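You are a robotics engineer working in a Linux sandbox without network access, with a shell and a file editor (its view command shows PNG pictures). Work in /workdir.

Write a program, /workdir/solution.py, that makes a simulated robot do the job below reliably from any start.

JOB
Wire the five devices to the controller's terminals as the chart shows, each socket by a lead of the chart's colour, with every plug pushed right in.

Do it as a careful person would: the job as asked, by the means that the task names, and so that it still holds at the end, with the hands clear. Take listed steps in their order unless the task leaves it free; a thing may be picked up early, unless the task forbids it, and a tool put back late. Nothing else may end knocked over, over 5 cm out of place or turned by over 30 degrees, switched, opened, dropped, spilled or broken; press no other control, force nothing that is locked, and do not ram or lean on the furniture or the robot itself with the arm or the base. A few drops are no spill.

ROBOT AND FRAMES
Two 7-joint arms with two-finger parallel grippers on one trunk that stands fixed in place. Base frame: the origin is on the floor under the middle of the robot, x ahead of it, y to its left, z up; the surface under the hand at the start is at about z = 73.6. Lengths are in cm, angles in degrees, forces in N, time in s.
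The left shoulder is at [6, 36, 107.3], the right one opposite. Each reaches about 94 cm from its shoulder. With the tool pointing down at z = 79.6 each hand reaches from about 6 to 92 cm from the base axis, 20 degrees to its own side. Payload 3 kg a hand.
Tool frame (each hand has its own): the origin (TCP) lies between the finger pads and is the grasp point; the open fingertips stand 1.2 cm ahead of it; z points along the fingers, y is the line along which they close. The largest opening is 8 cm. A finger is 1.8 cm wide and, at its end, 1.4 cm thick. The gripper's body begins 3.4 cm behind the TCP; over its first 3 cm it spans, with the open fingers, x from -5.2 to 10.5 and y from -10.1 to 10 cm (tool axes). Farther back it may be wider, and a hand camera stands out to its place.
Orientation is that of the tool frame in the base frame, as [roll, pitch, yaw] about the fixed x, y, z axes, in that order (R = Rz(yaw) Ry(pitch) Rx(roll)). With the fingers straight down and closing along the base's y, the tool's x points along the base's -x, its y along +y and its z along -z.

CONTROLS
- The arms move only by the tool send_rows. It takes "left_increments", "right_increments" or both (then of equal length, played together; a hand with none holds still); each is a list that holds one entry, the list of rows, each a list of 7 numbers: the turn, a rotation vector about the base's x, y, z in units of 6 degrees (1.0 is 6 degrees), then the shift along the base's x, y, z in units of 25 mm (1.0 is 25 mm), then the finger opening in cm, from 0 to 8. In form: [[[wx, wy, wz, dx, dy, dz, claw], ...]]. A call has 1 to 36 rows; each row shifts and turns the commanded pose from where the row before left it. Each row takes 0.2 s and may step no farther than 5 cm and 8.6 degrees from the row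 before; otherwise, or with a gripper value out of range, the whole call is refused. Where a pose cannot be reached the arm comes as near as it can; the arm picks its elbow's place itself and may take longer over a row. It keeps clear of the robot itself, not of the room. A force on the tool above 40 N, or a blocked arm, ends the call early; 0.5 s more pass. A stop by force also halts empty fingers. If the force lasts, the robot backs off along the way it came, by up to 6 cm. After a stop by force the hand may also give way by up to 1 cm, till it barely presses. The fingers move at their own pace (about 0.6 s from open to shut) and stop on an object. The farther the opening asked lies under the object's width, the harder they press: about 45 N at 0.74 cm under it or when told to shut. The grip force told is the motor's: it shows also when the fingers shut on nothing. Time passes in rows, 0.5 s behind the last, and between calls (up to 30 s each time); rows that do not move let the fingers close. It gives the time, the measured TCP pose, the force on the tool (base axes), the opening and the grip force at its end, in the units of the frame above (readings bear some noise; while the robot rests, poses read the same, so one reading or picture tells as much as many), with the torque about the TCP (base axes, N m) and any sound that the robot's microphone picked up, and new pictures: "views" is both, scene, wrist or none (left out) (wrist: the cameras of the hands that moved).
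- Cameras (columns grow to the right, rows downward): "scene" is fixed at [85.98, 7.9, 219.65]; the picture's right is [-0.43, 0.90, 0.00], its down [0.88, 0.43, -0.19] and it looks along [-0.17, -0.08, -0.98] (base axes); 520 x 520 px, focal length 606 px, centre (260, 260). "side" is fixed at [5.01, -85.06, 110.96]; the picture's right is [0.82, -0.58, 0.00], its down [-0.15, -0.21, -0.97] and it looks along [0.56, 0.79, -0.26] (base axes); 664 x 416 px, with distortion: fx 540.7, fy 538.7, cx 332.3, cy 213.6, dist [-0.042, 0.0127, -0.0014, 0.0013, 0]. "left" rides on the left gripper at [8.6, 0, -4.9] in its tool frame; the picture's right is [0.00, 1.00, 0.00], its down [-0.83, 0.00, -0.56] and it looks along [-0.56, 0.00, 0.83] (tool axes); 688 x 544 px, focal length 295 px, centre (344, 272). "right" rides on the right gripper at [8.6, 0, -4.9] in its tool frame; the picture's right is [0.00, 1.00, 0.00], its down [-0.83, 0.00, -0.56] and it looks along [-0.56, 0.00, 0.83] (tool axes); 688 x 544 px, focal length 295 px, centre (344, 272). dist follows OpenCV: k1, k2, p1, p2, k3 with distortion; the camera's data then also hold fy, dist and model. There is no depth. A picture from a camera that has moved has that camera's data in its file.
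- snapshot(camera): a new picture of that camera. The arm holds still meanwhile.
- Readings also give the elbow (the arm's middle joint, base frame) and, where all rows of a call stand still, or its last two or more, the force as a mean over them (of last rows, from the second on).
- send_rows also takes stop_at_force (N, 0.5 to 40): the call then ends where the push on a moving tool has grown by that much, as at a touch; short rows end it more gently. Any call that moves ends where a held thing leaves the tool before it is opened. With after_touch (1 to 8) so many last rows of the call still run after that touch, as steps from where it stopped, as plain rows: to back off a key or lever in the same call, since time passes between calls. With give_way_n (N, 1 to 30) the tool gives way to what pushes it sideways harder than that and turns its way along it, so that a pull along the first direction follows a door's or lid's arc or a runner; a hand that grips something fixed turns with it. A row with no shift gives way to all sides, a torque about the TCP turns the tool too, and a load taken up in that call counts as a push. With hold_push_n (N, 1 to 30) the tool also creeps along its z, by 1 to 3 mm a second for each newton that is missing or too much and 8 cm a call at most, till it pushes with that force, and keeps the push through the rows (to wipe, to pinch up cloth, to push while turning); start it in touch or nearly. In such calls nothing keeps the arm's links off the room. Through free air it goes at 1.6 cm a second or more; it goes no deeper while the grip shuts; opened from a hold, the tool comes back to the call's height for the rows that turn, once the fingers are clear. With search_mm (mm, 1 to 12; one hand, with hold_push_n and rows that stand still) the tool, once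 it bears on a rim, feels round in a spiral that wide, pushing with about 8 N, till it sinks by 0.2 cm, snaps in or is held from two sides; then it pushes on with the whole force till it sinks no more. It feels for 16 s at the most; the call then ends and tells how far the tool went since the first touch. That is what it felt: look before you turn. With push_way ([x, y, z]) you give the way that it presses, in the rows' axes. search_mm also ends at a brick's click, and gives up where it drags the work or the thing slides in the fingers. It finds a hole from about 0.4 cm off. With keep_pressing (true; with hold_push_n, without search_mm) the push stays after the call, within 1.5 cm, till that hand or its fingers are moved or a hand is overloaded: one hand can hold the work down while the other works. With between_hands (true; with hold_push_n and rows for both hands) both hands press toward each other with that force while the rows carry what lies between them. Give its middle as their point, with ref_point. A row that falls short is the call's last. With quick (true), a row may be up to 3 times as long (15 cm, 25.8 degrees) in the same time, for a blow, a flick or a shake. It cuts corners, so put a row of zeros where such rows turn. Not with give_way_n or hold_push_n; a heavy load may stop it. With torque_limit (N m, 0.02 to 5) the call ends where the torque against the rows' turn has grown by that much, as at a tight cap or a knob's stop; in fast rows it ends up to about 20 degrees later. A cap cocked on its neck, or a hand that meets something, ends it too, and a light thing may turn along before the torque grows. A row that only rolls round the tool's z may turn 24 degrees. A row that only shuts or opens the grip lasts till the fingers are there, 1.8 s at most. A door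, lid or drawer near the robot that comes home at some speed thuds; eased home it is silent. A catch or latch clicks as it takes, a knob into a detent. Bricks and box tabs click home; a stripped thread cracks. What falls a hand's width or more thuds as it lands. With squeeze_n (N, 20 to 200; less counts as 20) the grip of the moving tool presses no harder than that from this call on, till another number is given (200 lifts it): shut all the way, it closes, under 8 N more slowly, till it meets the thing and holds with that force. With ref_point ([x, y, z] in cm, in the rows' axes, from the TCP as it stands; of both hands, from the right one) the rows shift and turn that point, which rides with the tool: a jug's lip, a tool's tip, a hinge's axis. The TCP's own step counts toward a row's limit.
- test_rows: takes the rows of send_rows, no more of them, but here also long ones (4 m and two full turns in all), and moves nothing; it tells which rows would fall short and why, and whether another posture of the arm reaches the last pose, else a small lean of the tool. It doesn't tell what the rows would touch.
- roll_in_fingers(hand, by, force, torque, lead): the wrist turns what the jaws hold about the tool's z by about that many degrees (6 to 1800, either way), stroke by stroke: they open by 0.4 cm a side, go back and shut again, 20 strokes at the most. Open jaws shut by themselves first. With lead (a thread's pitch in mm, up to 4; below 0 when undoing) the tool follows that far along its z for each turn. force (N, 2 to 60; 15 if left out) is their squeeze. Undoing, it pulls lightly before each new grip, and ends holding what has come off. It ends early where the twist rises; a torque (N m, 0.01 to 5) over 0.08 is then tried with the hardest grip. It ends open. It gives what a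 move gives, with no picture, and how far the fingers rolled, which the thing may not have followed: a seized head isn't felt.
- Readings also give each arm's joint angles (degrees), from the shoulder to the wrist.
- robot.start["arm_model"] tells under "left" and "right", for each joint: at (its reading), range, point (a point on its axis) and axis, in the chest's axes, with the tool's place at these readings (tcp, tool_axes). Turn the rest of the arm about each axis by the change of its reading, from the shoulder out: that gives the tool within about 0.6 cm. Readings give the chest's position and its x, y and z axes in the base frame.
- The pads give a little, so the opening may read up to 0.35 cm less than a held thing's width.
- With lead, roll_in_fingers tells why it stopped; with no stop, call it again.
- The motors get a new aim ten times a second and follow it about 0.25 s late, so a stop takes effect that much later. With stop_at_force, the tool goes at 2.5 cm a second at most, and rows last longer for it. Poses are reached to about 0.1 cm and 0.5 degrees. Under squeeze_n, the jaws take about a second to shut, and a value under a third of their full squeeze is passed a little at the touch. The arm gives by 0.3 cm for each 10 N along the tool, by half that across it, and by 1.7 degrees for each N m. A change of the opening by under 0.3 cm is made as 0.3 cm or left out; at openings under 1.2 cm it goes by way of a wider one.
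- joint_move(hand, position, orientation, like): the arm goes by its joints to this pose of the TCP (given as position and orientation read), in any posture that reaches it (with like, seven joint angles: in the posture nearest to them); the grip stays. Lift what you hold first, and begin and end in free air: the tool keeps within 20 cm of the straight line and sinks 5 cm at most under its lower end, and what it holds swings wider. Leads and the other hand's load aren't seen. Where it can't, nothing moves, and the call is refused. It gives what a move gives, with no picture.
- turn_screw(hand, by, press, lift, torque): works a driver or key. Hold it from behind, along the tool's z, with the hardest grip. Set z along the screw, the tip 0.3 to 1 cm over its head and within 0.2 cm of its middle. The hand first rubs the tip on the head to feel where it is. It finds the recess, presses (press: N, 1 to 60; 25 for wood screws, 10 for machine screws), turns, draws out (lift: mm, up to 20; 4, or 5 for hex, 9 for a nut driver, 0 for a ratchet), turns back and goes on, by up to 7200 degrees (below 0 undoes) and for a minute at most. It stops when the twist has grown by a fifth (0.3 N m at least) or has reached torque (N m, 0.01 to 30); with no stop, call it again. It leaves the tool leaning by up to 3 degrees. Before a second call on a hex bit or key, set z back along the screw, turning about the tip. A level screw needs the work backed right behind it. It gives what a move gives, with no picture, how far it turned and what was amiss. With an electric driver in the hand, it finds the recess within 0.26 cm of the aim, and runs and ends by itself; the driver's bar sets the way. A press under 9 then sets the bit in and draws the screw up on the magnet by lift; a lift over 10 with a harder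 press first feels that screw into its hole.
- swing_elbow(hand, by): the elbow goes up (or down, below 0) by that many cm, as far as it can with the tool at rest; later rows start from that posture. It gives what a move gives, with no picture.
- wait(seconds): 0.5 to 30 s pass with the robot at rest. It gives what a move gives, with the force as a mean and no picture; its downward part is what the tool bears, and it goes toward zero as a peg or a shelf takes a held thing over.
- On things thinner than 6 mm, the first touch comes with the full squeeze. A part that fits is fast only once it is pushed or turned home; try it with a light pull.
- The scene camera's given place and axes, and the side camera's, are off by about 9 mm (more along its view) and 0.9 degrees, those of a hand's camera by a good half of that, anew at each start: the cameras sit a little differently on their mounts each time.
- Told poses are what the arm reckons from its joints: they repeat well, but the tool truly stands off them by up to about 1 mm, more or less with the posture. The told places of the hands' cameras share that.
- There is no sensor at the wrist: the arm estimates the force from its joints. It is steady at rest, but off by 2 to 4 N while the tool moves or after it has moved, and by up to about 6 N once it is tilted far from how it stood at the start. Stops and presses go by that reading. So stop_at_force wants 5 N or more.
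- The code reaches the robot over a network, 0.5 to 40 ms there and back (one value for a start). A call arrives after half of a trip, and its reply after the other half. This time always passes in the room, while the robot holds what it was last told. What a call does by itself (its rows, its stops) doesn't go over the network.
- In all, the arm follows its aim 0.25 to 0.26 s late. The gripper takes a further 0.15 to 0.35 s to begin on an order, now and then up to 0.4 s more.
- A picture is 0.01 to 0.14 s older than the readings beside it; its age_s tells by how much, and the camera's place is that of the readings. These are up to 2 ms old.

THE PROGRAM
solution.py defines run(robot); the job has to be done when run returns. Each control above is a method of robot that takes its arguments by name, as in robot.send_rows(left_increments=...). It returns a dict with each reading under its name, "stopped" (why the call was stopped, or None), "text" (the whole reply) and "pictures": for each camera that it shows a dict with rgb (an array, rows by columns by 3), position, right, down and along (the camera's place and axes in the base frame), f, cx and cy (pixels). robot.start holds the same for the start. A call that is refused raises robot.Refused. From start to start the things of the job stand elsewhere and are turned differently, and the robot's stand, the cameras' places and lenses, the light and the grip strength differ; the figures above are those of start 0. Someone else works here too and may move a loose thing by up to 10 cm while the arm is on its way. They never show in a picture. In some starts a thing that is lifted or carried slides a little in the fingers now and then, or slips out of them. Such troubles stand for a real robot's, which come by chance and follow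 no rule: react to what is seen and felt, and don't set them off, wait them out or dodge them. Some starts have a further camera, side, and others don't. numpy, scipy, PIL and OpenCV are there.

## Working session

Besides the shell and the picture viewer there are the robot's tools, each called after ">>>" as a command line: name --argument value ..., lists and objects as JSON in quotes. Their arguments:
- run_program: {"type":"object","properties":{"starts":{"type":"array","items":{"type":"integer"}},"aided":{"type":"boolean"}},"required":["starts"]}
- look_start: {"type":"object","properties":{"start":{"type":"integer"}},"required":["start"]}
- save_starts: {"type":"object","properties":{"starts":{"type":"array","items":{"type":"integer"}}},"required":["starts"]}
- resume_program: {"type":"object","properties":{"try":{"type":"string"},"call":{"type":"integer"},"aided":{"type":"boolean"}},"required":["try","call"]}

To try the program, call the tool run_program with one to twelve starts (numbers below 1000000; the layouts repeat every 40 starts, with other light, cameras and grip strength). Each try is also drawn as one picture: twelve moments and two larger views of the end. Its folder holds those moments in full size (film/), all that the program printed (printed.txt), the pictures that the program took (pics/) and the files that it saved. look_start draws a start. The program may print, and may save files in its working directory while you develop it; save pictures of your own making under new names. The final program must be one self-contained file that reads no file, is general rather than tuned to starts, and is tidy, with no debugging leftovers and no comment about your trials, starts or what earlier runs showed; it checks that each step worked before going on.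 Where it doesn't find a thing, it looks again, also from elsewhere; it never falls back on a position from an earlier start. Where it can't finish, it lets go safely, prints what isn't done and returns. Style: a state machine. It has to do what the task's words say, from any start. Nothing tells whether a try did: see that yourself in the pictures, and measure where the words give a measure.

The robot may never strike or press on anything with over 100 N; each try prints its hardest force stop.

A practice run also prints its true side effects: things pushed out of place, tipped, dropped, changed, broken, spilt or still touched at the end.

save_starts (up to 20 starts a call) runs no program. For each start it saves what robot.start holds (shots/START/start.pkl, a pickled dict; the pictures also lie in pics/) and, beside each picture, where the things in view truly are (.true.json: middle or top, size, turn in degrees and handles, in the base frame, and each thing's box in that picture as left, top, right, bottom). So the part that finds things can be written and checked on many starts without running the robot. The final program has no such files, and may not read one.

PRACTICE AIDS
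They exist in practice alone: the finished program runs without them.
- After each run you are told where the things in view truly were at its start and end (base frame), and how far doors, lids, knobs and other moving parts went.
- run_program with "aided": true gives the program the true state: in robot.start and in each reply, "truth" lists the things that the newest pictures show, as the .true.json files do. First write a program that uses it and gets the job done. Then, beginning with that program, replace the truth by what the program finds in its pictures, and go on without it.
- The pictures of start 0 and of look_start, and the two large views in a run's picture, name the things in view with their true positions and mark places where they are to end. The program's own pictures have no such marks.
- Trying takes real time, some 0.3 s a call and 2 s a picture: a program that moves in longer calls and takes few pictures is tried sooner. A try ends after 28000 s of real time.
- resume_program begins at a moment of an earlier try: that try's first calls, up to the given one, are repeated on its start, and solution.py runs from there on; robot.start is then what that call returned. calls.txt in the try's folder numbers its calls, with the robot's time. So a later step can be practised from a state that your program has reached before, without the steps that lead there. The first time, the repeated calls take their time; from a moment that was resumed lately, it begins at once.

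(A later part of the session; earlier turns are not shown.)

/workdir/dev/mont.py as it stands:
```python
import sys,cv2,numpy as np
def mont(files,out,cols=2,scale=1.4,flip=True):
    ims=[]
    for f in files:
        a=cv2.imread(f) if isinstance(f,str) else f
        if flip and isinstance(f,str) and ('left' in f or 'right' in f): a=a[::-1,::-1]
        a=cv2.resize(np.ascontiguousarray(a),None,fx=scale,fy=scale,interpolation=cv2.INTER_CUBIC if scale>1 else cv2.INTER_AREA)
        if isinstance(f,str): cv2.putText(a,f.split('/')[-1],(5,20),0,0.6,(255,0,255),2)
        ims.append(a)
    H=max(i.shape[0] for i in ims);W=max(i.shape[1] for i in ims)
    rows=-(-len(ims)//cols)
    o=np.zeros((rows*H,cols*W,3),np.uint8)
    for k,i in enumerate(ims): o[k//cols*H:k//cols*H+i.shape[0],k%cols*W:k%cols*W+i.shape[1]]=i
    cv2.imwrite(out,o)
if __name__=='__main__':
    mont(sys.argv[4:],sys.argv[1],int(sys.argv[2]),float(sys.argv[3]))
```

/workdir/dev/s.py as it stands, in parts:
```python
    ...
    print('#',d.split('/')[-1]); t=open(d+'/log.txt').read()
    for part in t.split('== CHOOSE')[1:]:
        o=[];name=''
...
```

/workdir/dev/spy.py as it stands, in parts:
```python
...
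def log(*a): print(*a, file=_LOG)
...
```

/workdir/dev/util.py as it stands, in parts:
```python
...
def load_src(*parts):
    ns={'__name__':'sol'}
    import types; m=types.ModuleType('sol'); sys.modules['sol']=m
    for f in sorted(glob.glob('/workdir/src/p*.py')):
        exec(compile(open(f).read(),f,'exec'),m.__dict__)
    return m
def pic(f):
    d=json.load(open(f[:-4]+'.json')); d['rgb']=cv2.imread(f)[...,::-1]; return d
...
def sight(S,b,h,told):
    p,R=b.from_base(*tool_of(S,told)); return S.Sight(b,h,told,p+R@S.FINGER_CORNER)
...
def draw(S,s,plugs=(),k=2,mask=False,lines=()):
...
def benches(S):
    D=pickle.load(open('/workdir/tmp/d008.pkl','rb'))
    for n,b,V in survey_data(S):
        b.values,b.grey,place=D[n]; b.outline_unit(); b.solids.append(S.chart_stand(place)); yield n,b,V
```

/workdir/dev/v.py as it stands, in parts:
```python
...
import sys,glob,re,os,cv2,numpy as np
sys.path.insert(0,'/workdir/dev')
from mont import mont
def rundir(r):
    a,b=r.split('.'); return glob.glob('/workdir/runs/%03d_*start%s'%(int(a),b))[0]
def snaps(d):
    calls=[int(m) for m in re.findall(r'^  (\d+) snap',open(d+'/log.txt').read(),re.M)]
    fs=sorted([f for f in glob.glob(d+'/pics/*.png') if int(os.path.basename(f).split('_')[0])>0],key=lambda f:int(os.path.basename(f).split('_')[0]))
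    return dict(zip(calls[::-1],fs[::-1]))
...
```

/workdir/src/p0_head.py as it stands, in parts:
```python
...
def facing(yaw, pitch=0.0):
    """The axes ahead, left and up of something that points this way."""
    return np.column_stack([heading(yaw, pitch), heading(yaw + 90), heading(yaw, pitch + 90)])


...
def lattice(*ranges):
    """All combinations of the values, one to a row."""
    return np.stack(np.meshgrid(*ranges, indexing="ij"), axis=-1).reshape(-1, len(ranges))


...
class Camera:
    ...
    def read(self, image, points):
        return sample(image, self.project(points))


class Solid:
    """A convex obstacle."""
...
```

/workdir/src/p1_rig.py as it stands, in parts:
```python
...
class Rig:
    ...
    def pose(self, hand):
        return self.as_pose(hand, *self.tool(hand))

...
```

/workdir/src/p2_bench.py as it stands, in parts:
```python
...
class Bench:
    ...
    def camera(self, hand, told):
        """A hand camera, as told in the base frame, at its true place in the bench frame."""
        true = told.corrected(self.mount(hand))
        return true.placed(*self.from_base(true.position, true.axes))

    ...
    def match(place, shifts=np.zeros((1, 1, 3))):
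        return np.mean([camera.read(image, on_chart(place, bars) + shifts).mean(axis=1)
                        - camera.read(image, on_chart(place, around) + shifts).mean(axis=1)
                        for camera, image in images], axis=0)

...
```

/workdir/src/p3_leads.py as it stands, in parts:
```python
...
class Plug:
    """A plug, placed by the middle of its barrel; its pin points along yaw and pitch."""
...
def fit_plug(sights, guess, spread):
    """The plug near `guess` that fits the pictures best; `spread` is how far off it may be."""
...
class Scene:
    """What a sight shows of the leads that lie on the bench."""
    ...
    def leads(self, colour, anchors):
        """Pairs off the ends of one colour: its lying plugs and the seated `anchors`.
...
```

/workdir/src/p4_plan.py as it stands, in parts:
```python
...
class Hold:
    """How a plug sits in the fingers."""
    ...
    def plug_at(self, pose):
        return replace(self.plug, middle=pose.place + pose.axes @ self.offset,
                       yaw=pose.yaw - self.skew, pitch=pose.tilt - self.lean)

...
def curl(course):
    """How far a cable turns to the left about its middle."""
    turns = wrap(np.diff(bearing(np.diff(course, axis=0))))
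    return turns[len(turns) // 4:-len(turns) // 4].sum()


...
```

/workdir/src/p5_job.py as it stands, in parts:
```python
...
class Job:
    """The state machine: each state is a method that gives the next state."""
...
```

View /workdir/tmp/m.png

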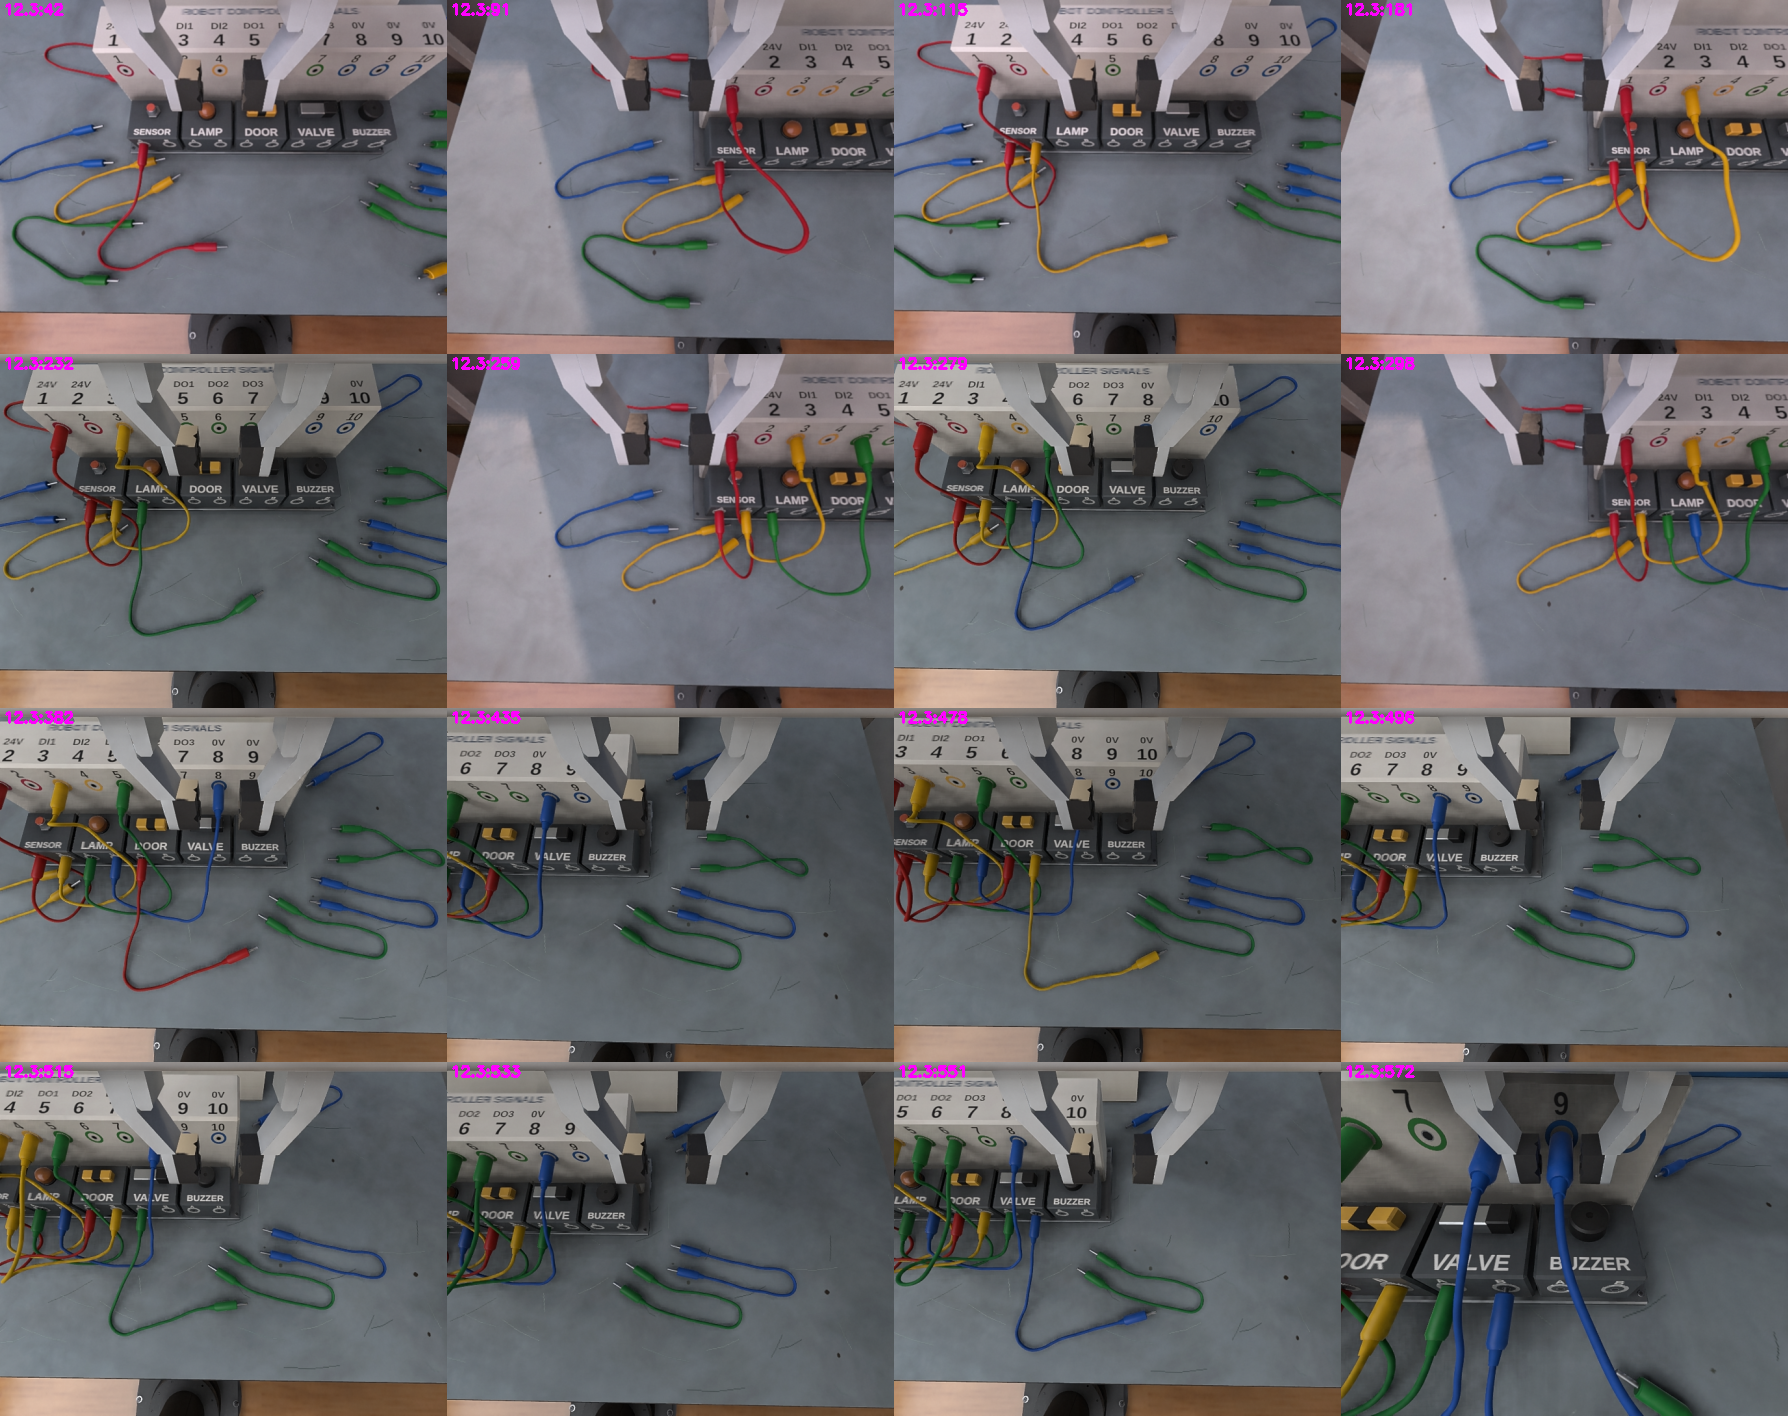

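```bash
cd /workdir && cat > dev/l.py <<'E'
"""l.py run a-b ... : log lines"""
import sys,re
sys.path.insert(0,'/workdir/dev')
from v import rundir
r=None
for a in sys.argv[1:]:
    if '-' not in a: r=a; continue
    lo,hi=map(int,a.split('-')); n=0; print('#',r)
    for l in open(rundir(r)+'/log.txt'):
        m=re.match(r'  (\d+) ',l)
        if m: n=int(m.group(1))
        if lo<=n<=hi and not re.match(r'  \d+ snap',l) and not l.startswith('== CHOOSE'): print(re.sub(r' +',' ',re.sub(r'/\d+ ',' ',l)).strip()[:260])
E
python3 dev/l.py 12.3 51-61 124-131 191-202 222-229 310-315
```

```text
# 12.3
FIT red [-0.03 17.2 10.42] y-0.1 p3.4 d [-0.21 0.12 0.02] dy0.1 dp3.3 [0.99 0.01]
52 74.1 l[ 2.65 17.05 10.9 ] y0 t-3.5 F[-1 -1 2] w1.18
53 75.2 l[ 3.12 17.13 10.87] y0 t-3.5 F[-1 -1 0] w1.18
== PUSH T0 try 1 off [0.05 0. 0.53] lean -3.5 skew 0.0 tail None
54 76.8 l[ 3.91 17.03 10.9 ] y0 t-4.0 F[ 0 -1 1] w1.18 STOP asked
55 77.7 l[ 3.96 17.03 10.91] y0 t-4.2 F[-25 1 8] w1.18
56 79.6 l[ 1.06 17.2 10.94] y0 t-3.3 F[-1 -1 2] w1.18
== ALIGN T0 try 1 off [0.05 0. 0.53] lean -3.5 skew 0.0 tail None
FIT red [ 0.97 17.28 10.42] y0.2 p2.1 d [-0.01 0.08 0. ] dy0.2 dp1.9 [0.99 0.01]
58 81.3 l[ 2.62 17. 10.84] y0 t-5.0 F[ 0 -1 1] w1.18
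59 82.4 l[ 3.21 17.14 10.92] y0 t-5.5 F[ 0 -1 2] w1.18
== PUSH T0 try 1 off [0.06 0. 0.52] lean -5.4 skew 0.0 tail None
60 84.0 l[ 4.09 17.02 10.94] y-0 t-5.7 F[ 1 -3 1] w1.18 STOP asked
61 84.8 l[ 4.34 17.03 10.97] y-0 t-6.0 F[-22 0 10] w1.18
# 12.3
FIT yellow [-0.19 9.6 10.47] y1.1 p10.4 d [-0.31 0.08 0.07] dy1.1 dp10.4 [0.96 0.08]
125 192.3 l[ 2.8 9.56 10.93] y-0 t-10.4 F[ 2 -1 2] w1.18
126 193.4 l[ 3.4 9.37 11.03] y-0 t-10.4 F[ 0 -1 2] w1.18
== PUSH T2 try 1 off [0.18 0. 0.59] lean -10.5 skew 0.0 tail None
127 194.8 l[ 3.85 9.38 10.87] y0 t-10.7 F[1 1 2] w1.18 STOP asked
128 201.9 l[ 5.25 9.46 10.63] y-0 t-6.7 F[-2 -1 2] w1.21 STOP it sank and bears again, or is held from two sides the left tool went since the first touch: [1.18, 0.19, -0.29]
== RELEASE T2 try 1 short -0.05
129 203.0 l[ 5.23 9.44 10.52] y-0 t-6.6 F[ 0 -1 1] w2.01
FIT yellow [ 6.43 9.49 10.38] y-0.0 p-0.0 d [ 1.47 -0. 0. ] dy-0.0 dp-0.0 [0. 0.]
131 204.7 l[ 5.26 9.41 17.58] y0 t-6.6 F[ 1 -1 1] w2.01
== FIND T2 try 2
# 12.3
FIT green [-4.99 9.51 3.24] y-0.5 p1.0 d [-0.12 0.06 -0.07] dy-0.6 dp0.9 [0.99 0. ]
192 303.5 l[-4.55 9.5 4.1 ] y-0 t14.1 F[1 0 1] w1.18
193 304.6 l[-4.01 9.51 4.1 ] y0 t14.2 F[ 1 -1 1] w1.18
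== PUSH D2 try 1 off [-0.3 0. 0.81] lean 14.0 skew 0.0 tail None
194 306.0 l[-3.32 9.45 4.02] y0 t14.3 F[ 2 -1 1] w1.18 STOP asked
195 314.3 l[-2.79 9.42 4.16] y0 t14.8 F[ 1 0 -1] w1.18 STOP it sank and bears again, or is held from two sides the left tool went since the first touch: [0.53, 0.03, 0.11]
196 316.0 l[-5.28 9.5 4.08] y0 t13.7 F[ 1 -1 2] w1.18
== ALIGN D2 try 1 off [-0.3 0. 0.81] lean 14.0 skew 0.0 tail None
FIT green [-4.8 9.58 3.32] y-0.1 p-1.6 d [-0.01 0.08 -0.03] dy-0.4 dp-1.3 [0.99 0. ]
198 317.2 l[-4.58 9.57 4.14] y-0 t15.5 F[2 0 2] w1.18
199 318.3 l[-4. 9.43 4.12] y-0 t15.5 F[1 1 0] w1.18
== PUSH D2 try 1 off [-0.28 0. 0.84] lean 15.3 skew 0.0 tail None
200 319.9 l[-3.03 9.49 4.1 ] y-0 t14.9 F[1 0 0] w1.18 STOP asked
201 320.8 l[-2.88 9.41 4.11] y0 t14.8 F[-23 1 4] w1.18
202 322.5 l[-4.59 9.57 4.18] y0 t15.3 F[0 0 1] w1.18
== ALIGN D2 try 1 off [-0.28 0. 0.84] lean 15.3 skew 0.0 tail None
# 12.3
FIT green [-5.02 9.6 3.42] y-0.1 p-0.1 d [-0.09 0.09 0.05] dy-0.3 dp-0.5 [0.99 0.01]
223 361.1 l[-4.62 9.47 4.07] y-0 t15.3 F[1 0 0] w1.21
224 362.2 l[-4.04 9.5 4.05] y-0 t15.3 F[2 1 1] w1.21
== PUSH D2 try 2 off [-0.37 0. 0.79] lean 15.4 skew 0.0 tail None
225 364.1 l[-2.81 9.45 4. ] y0 t15.5 F[ 3 -1 0] w1.21 STOP asked
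226 365.0 l[-2.52 9.43 3.99] y0 t15.5 F[-19 0 1] w1.21
== RELEASE D2 try 2 short 0.31
227 366.5 l[-2.61 9.4 4.01] y-0 t15.7 F[-1 -1 2] w2.01
FIT green [-2.1 9.54 3.39] y-0.1 p0.1 d [-0.46 0.04 0. ] dy-0.1 dp0.1 [1. 0.01]
229 368.1 l[-1.91 9.47 11.02] y0 t15.5 F[1 0 1] w2.01
== FIND T4 try 1
# 12.3
FIT red [-5.11 1.97 3.36] y-0.3 p0.2 d [-0.12 0.11 0.08] dy-0.1 dp0.2 [1. 0.03]
311 502.3 l[-4.53 1.91 4.3 ] y-0 t14.5 F[1 0 0] w1.18
312 503.4 l[-4.05 1.93 4.28] y-0 t14.9 F[1 0 1] w1.18
== PUSH D4 try 1 off [-0.28 0. 0.97] lean 14.8 skew 0.0 tail None
313 505.1 l[-3.13 1.85 4.28] y0 t15.2 F[-1 -1 0] w1.18 STOP asked
314 505.9 l[-2.85 1.85 4.28] y0 t15.1 F[-19 1 2] w1.18
315 507.6 l[-4.87 1.99 4.18] y-0 t14.5 F[2 1 2] w1.18
== ALIGN D4 try 1 off [-0.28 0. 0.97] lean 14.8 skew 0.0 tail None
```

```bash
cd /workdir && cat >> dev/util.py <<'E'
from v import rundir,snaps
class Try:
    """a finished try, for offline work"""
    def __init__(s,S,r):
        s.S=S; s.d=rundir(r); s.snaps=snaps(s.d); s.rep={}; s.log=open(s.d+'/log.txt').read()
        with open(s.d+'/replies.pkl','rb') as f:
            while True:
                try: n,name,k,rep=pickle.load(f); s.rep[n]=(name,k,rep)
                except EOFError: break
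        s.states=sorted(int(f.split('_')[-1][:-4]) for f in glob.glob(s.d+'/state_*.pkl'))
    def job(s,call):
        S=s.S; n=max([k for k in s.states if k<=call] or s.states[:1]); d=pickle.load(open(s.d+'/state_%03d.pkl'%n,'rb'))
        k=max(k for k in s.rep if k<=call and 'left_position' in s.rep[k][2])
        class R:
            start={**pickle.load(open('/workdir/shots/0/start.pkl','rb')),**s.rep[k][2]}
            def snapshot(self,camera): return {'pictures':{camera:pic(s.snaps[call])}}
        j=S.Job(R()); b=j.bench; b.values=d['values']; b.grey=d['grey']; b.solids=[S.Solid(c) for c in d['solids']]
        j.seats={k:S.Plug(**v) for k,v in d['seats'].items()}
        for k in 'order mates seated'.split(): setattr(j,k,d[k])
        return j
    def hand(s,call): return s.rep[call][1]['camera']
    def calls(s,state):
        import re
        for m in re.finditer(r'== %s ([DT])(\d)([^\n]*)\n(?:  [^\n]*\n)*?  (\d+) snap'%state,s.log): yield ('DT'.index(m[1]),int(m[2])),int(m[4]),m[3]
E
cat > dev/t_held.py <<'E'
from util import *; import re
S=load_src(); ims=[]
for r,cs in (('12.3',(51,124,191,310,243,393)),('12.0',(52,168,273)),('12.8',(111,193,174))):
    t=Try(S,r)
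    for sock,c,rest in t.calls('ALIGN'):
        if c not in cs: continue
        j=t.job(c); h=t.hand(c); s=j.rig.sight(h); pose=j.rig.pose(h)
        H=S.Hold(pose,j.seats[sock]); H.offset=np.array(re.search(r'off \[(.*?)\]',rest)[1].split(),float); H.skew=0; H.lean=float(re.search(r'lean (\S+)',rest)[1])
        p=S.fit_plug([s],H.plug_at(pose),S.HELD_SPREAD)
        a=draw(S,s,[p],k=3)[180:750,930:1140]; b=draw(S,s,[H.plug_at(pose)],k=3,mask=True)[180:750,960:1110]
        a=np.hstack([a,b]); cv2.putText(a,'%s:%d'%(r,c),(3,14),0,.5,(255,0,255),2); ims.append(a)
mont(ims,'tmp/m.png',6,.85)
E
python3 dev/t_held.py
```

```text
(no output)
```

View /workdir/tmp/m.png

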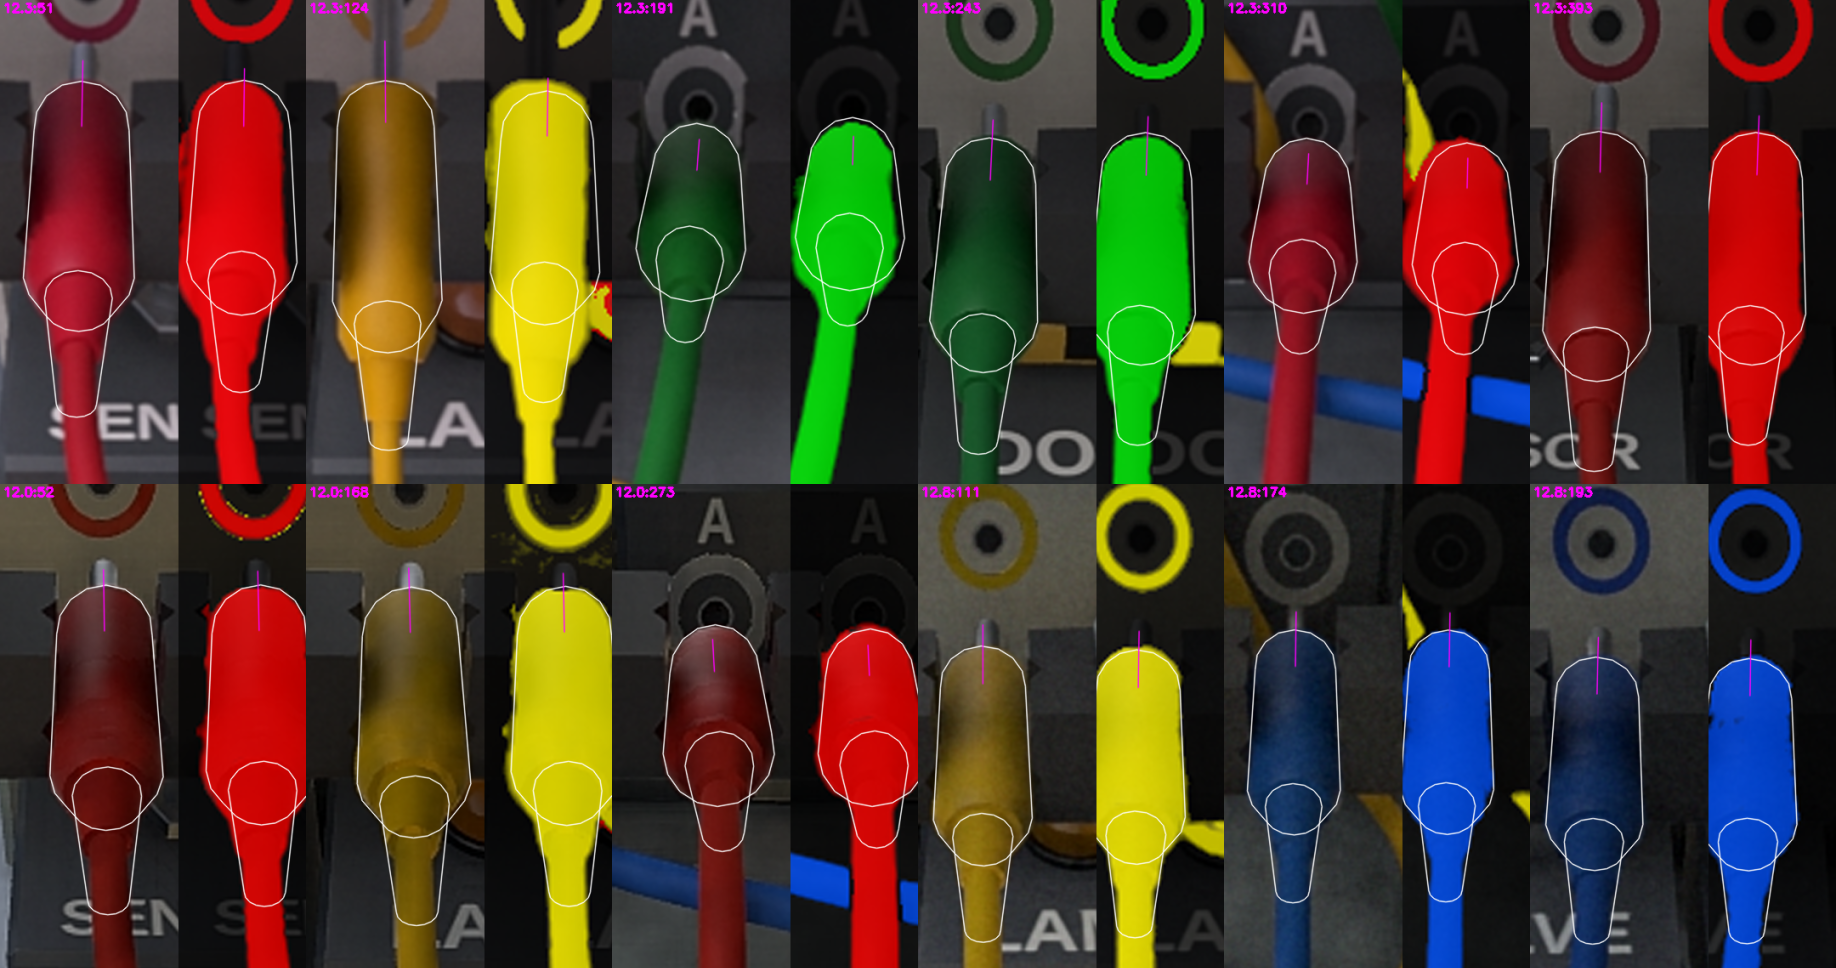

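```bash
cd /workdir && python3 dev/l.py 12.0 190-193 276-277 282-283 288-289 307-310 12.3 375-378 545-548 12.8 133-136 427-430| cut -c1-200 | sed 's/it sank and bears again, or is held from two sides//' | grep -v '^=='
cat > dev/t_held2.py <<'E'
from util import *; import re
S=load_src(); np.set_printoptions(precision=2,suppress=True)
for r in sys.argv[1:]:
    t=Try(S,r); o={0:[],1:[]}; last=0
    for sock,c,rest in t.calls('ALIGN'):
        if c-last<8: last=c; continue
        last=c
        j=t.job(c); h=t.hand(c); s=j.rig.sight(h); pose=j.rig.pose(h)
        H=S.Hold(pose,j.seats[sock]); H.offset=np.array(re.search(r'off \[(.*?)\]',rest)[1].split(),float); H.skew=0; H.lean=float(re.search(r'lean (\S+)',rest)[1])
        g=H.plug_at(pose); p=S.fit_plug([s],g,np.array([.5,.2,.01,2,15])); p=S.fit_plug([s],p,np.array([.5,.2,.01,2,15]))
        o[sock[0]].append('%s%d(%d,%d,%d;%.0f,%.0f)'%(h[0],sock[1],*((p.middle-g.middle)*100),p.yaw-g.yaw,p.pitch-g.pitch))
    print(r,'scale %.3f'%j.bench.scale,'\n D',*o[0],'\n T',*o[1])
E
python3 dev/t_held2.py 12.0 12.3 12.8
```

```text
# 12.0
190 315.9 l[-3.09 9.47 4.1 ] y-0 t17.7 F[ 2 -1 -4] w1.18 STOP asked
191 316.8 l[-2.88 9.43 4.14] y0 t17.7 F[-22 3 3] w1.18
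192 318.6 l[-2.88 9.43 4.15] y0 t17.7 F[ 1 0 -1] w1.96
FIT green [-2.37 9.46 3.37] y-0.4 p-0.3 d [-0.73 -0.01 -0. ] dy-0.4 dp-0.3 [0.93 0. ]
# 12.0
276 452.4 l[-3.79 1.89 4.19] y-0 t14.0 F[-1 0 0] w1.18 STOP asked
277 457.4 l[-2.89 1.8 4.12] y0 t17.0 F[-4 1 -1] w1.18 STOP  the left tool went since the first touch: [0.84, -0.11, -0.12]
# 12.0
282 462.6 l[-3.78 1.9 4.2 ] y0 t14.4 F[ 1 -1 0] w1.18 STOP asked
283 475.8 l[-2.8 1.8 4.11] y0 t14.6 F[ 1 -1 -2] w1.18 STOP  the left tool went since the first touch: [0.59, -0.1, -0.12]
# 12.0
288 480.9 l[-3.74 1.85 4.18] y0 t12.8 F[ 1 -1 -1] w1.18 STOP asked
289 483.8 l[-2.75 1.82 4.12] y0 t14.5 F[-1 -1 0] w1.18 STOP  the left tool went since the first touch: [0.95, -0.06, -0.08]
# 12.0
307 519.7 l[-3.75 1.84 3.94] y0 t13.7 F[ 0 -1 1] w1.18 STOP asked
308 523.2 l[-2.57 1.85 3.95] y-0 t15.5 F[ 0 -1 -1] w1.18 STOP  the left tool went since the first touch: [1.13, -0.06, -0.05]
309 524.4 l[-2.68 1.78 3.93] y-0 t15.2 F[-1 -2 0] w1.97
FIT red [-2.18 1.9 3.38] y0.3 p0.4 d [-0.54 0.01 0.01] dy0.3 dp0.4 [1. 0.08]
# 12.3
375 615.1 l[-2.84 1.85 3.99] y-0 t14.8 F[ 3 -2 0] w1.21 STOP asked
376 616.0 l[-2.55 1.85 3.99] y-0 t14.7 F[-18 1 4] w1.21
377 618.0 l[-2.59 1.85 3.96] y-0 t15.1 F[0 0 1] w2.01
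FIT red [-2. 1.94 3.4 ] y-0.2 p0.4 d [-0.36 0.05 0.01] dy-0.2 dp0.4 [1. 0.03]
# 12.3
545 913.8 r[-3.09 -9.53 4.37] y0 t16.2 F[-1 -1 -2] w1.18 STOP asked
546 914.7 r[-2.77 -9.49 4.41] y-0 t15.4 F[-17 -5 3] w1.18
547 916.4 r[-2.8 -9.5 4.43] y-0 t15.6 F[-2 -1 -1] w1.98
FIT blue [-2.07 -9.48 3.39] y-0.4 p0.3 d [-0.43 0.02 0. ] dy-0.4 dp0.3 [1. 0.01]
# 12.8
133 214.6 l[-3.75 8.81 4.13] y-0 t15.3 F[-1 -1 1] w1.08 STOP asked
134 219.8 l[-2.2 8.84 4.01] y0 t13.4 F[1 0 0] w1.08 STOP  the left tool went since the first touch: [1.54, -0.18, -0.09] | heard: snap
135 220.9 l[-2.18 8.85 4.02] y0 t13.6 F[ 1 -1 2] w1.99
FIT green [-1.81 8.79 3.15] y-0.6 p-0.1 d [-0.29 -0.04 -0. ] dy-0.6 dp-0.1 [0.97 0.01]
# 12.8
427 678.5 r[-3.67 -8.8 3.97] y0 t14.4 F[0 1 0] w1.08 STOP asked stops so far: 1, the hardest at 47 N
428 682.5 r[-2.28 -8.88 3.99] y0 t14.0 F[-2 1 0] w1.08 STOP  the right tool went since the first touch: [0.96, -0.16, 0.04] | heard: snap | stops so f
429 683.8 r[-2.3 -8.89 3.98] y0 t14.2 F[-1 1 2] w1.99 stops so far: 1, the hardest at 47 N
FIT blue [-1.72 -8.86 3.15] y-0.3 p-0.0 d [-0.19 -0.03 0. ] dy-0.3 dp-0.0 [0.98 0.01]
12.0 scale 1.024 
 D l0(-3,0,1;-0,2) r1(25,3,1;1,-5) l2(-12,-5,-1;-4,-12) l3(3,0,0;-0,1) l4(1,2,1;0,2) l4(-11,1,1;1,1) r6(-8,4,0;1,2) 
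 T l0(-8,2,1;-0,1) l2(-18,0,0;1,4) r4(0,4,0;0,-1) r7(-8,4,1;-0,0) r1(-13,3,1;0,2)
12.3 scale 1.027 
 D l0(0,8,0;1,2) r1(-9,5,0;-0,-2) l2(-26,5,-2;-1,0) l2(-2,10,1;-0,-0) l3(7,11,1;0,0) l4(1,12,2;-0,1) l4(-5,8,2;-0,4) l4(-9,9,2;0,1) l5(0,12,1;0,3) r6(1,3,0;1,2) r7(9,4,0;0,-0) 
 T l0(-20,12,0;0,4) l0(3,9,1;1,2) l2(-40,8,-2;1,21) l2(-6,11,1;1,4) r4(-10,4,-1;-0,0) r7(-4,6,0;0,-0) r1(-17,3,-1;0,7) l1(-18,6,0;-0,0) r3(-32,4,0;-0,4) r5(-6,3,0;-0,0) r8(-11,5,-1;-0,0)
12.8 scale 0.955 
 D l0(7,-2,0;-0,1) r1(15,3,1;0,3) l2(-7,0,-1;-1,-1) r3(0,0,0;0,0) l5(0,1,0;0,3) r6(10,2,0;0,2) r7(4,-2,0;-1,0) 
 T l0(-2,0,0;0,2) l2(0,1,1;1,2) r4(0,0,0;-0,-0) l7(1,0,0;-0,1) r3(-14,1,1;0,2) r5(10,2,1;0,-1) r8(17,2,0;0,1)
```

```bash
cd /workdir && python3 dev/v.py 12.0 4 0.62 61 69 332 350 360 394 440 12.8:24 63 208 226 244 275 451 12.3:133 153; python3 dev/l.py 12.0 66-70 79-81 359-361 12.8 70-76 254-256 405-410| cut -c1-170 | grep -v '== FIND'; grep -h ' test ' runs/012*/log.txt | head -3;  grep -m1 -B3 'hardest' runs/012_start8/log.txt | cut -c1-250
```

```text
# 12.0
== GRASP D1 try 1 right cost 1.27 [-20.62 -13.54 1.3 ] y85 t-0 None
68 98.0 r[-20.51 -13.58 8.39] y85 t-0.3 F[ 0 -2 1] w2.14
FIT yellow [-20.71 -13.82 0.5 ] y82.0 p7.6 d [-0.07 0.06 -0.13] dy-2.8 dp7.9 [0.91 0.09 0.84 0.13]
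70 102.3 r[-10.03 -48.09 26.06] y-0 t-0.0 F[-1 1 0] w2.14
# 12.0
79 116.6 r[-20.67 -13.95 8.3 ] y64 t-0.2 F[ 0 -1 0] w2.74
FIT yellow [-20.69 -13.76 0.58] y81.8 p3.1 d [-0.03 0.02 -0.05] dy-3.8 dp3.3 [0.92 0.07 0.82 0.08]
81 121.0 r[-10.02 -47.93 26.03] y0 t-0.0 F[ 0 -1 -1] w2.74
# 12.0
359 600.1 l[-17.48 34.21 8.39] y-70 t0.7 F[ 2 2 -2] w2.03
FIT yellow [-17.38 33.75 0.77] y-72.0 p-13.3 d [ 0.19 -0.05 0.13] dy-1.7 dp-14.0 [0.83 0.26 0.87 0.31]
361 603.5 l[-10.04 47.93 26. ] y0 t-0.2 F[ 1 -3 -1] w2.03
# 12.8
70 103.7 r[ -9.82 -12.98 8.3 ] y52 t-0.3 F[2 0 0] w2.76
FIT yellow [ -9.81 -12.93 0.51] y74.0 p0.9 d [ 0.02 0.02 -0.08] dy0.2 dp0.9 [0.99 0. 1. 0. ]
72 106.1 r[ -9.97 -13.4 3.47] y52 t1.0 F[1 1 0] w2.76
73 107.6 r[ -9.98 -13.45 2.18] y52 t0.9 F[ 2 2 -1] w2.76 STOP asked
74 108.7 r[ -9.98 -13.45 2.18] y52 t0.9 F[ 2 2 -1] w1.97
75 110.6 r[ -9.85 -13.38 9.14] y52 t1.0 F[ 1 1 -2] w1.97
76 113.2 r[ -9.98 -47.91 25.95] y0 t-0.0 F[2 2 0] w1.97
# 12.8
254 416.0 l[-12.91 31.09 8.61] y-74 t15.4 F[1 1 1] w1.97 stops so far: 1, the hardest at 47 N
FIT red [-12.61 30.36 0.69] y-73.6 p-10.0 d [ 0.13 -0.03 0.1 ] dy0.5 dp-10.3 [0.87 0.02 0.92 0.11]
256 420.0 l[-2.61 24.01 22.44] y0 t-21.0 F[0 0 1] w1.97 stops so far: 1, the hardest at 47 N
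# 12.8
405 642.0 r[ 11.26 -29.72 8.53] y100 t15.1 F[ 2 0 -2] w2.50 stops so far: 1, the hardest at 47 N
FIT blue [ 10.99 -29.16 0.59] y112.3 p-1.2 d [-0. 0.03 -0. ] dy-0.0 dp-1.2 [0.96 0. 0.99 0. ]
407 643.5 r[ 11.17 -29.8 3.63] y90 t13.9 F[2 1 0] w2.78 stops so far: 1, the hardest at 47 N
408 645.3 r[ 11.18 -29.83 1.93] y90 t13.9 F[3 0 0] w2.78 STOP asked stops so far: 1, the hardest at 47 N
409 646.6 r[ 11.17 -29.83 1.92] y90 t13.9 F[ 3 0 -1] w1.99 stops so far: 1, the hardest at 47 N
410 647.7 r[ 11.11 -29.75 8.8 ] y90 t13.7 F[ 2 1 -2] w1.99 stops so far: 1, the hardest at 47 N
  201 327.8/492 l[ 2.61 -8.85 10.54] y-0 t-1.0 F[ 1  0 -1] w1.08  
== PUSH T7 try 1 off [-0.13  0.    0.86] lean -1.3 skew 0.0 tail None
  202 329.0/495 l[ 3.14 -8.84 10.46] y0 t-1.2 F[ 0 -2  1] w1.08 STOP asked left hand out of reach, approached as far as the arm can: row 4 (row 4: the arm is stretched; short by 0.4 cm 
  203 341.6/509 l[ 4.3  -8.75 10.82] y0 t-0.5 F[ 5 -5 -1] w1.08 STOP the force on the tool passed its limit at 47 N (the readings are from after the stop) left hand out of reach, approached as far as the arm can: row 2 (row 2: joint 3 at its end (1 i
```

View /workdir/tmp/m.png

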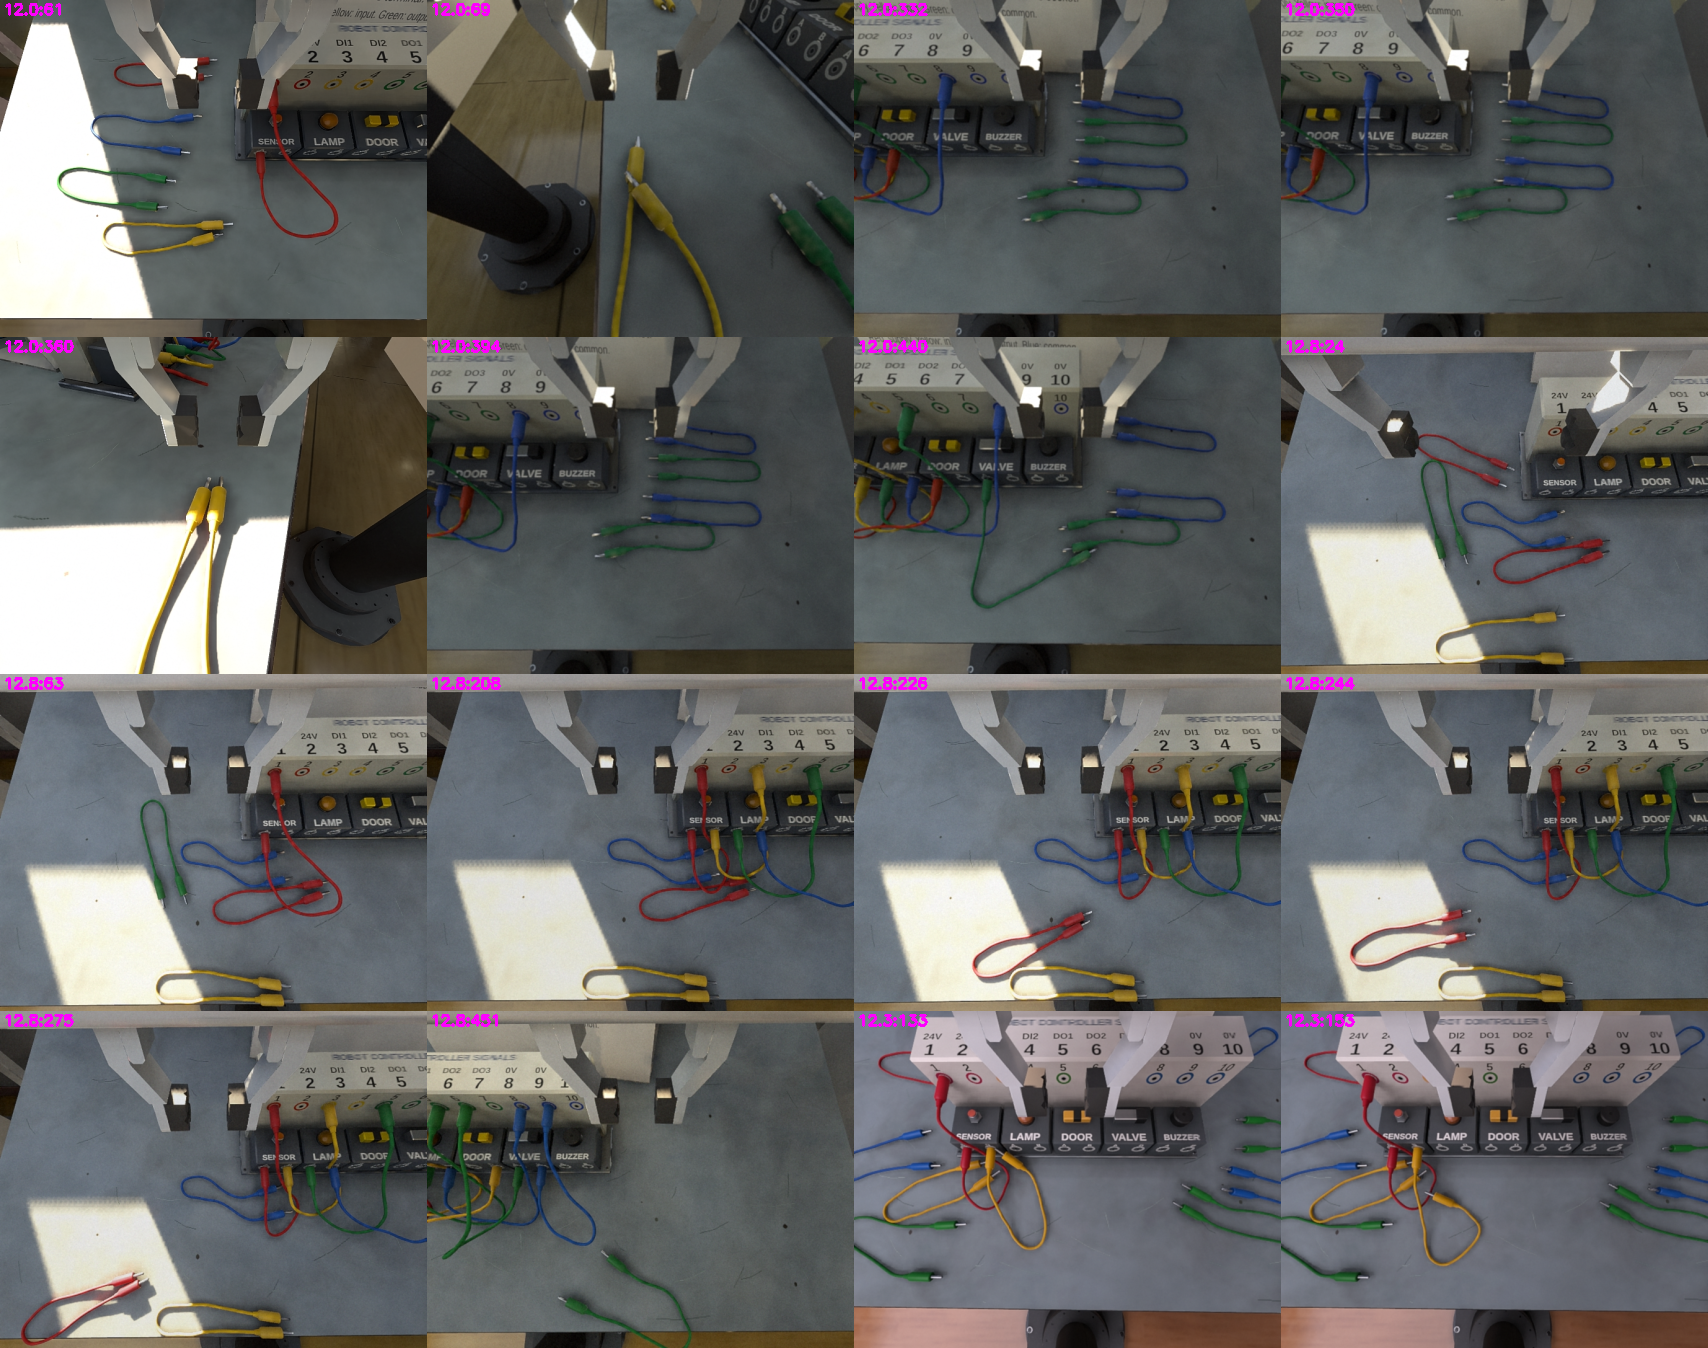

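```bash
cd /workdir && cat > dev/t_a.py <<'E'
from util import *
S=load_src(); ims=[]
t=Try(S,'12.8')
for c,(x,y,yaw,op) in ((71,(-9.98,-13.45,52,2.76)),(406,(11.18,-29.83,90,2.78))):
    j=t.job(c); s=j.rig.sight(t.hand(c)); F=S.facing(yaw)
    L=[np.array([x,y,.9])+np.array([[a,sg*b,0] for a,b in((-.9,op/2),(.9,op/2),(.9,op/2+1.43),(-.9,op/2+1.43),(-.9,op/2))])@F.T for sg in(1,-1)]
    ims.append(draw(S,s,[],k=1,lines=L)[100:420,150:550])
j=t.job(451); sc=S.Scene(j.rig.sight('right'),[j.seats[k] for k in j.seated]); r=sc.leads(2,[])
print([(p.middle.round(1),round(p.yaw),q is not None,round(S.curl(c))) for p,(q,c) in r.items()])
ims.append(draw(S,sc.sight,sc.plugs,k=1,lines=[c for q,c in r.values()])[224:,100:500])
def ortho(cam):
    g=S.lattice(np.arange(12,-26,-.25),np.arange(60,10,-.25),[0.]).reshape(152,200,3); a=np.ascontiguousarray(cam.read(cam.rgb,g)[...,::-1])
    for y in(20,30,40): a[:,(60-y)*4]=(255,0,255)
    return a
o=[ortho(b.camera('left',V['left'][6])) for n,b,V in benches(S)]
ims.append(np.vstack([np.hstack(o[:2]),np.hstack(o[2:4])])); ims.append(np.vstack([np.hstack(o[4:6]),np.hstack(o[6:8])]))
t=Try(S,'12.8'); j=t.job(275); sc=S.Scene(j.rig.sight('left'),[]); ims.append(np.vstack([draw(S,sc.sight,sc.plugs,k=2,mask=m)[820:980,100:500] for m in(0,1)]))
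mont(ims,'tmp/m.png',3,1.2)
E
python3 dev/t_a.py
```

```text
[(array([-20.3, -14.8,   0.6]), 67, False, 0), (array([-14.6, -20.4,   0.6]), 54, False, -14)]
```

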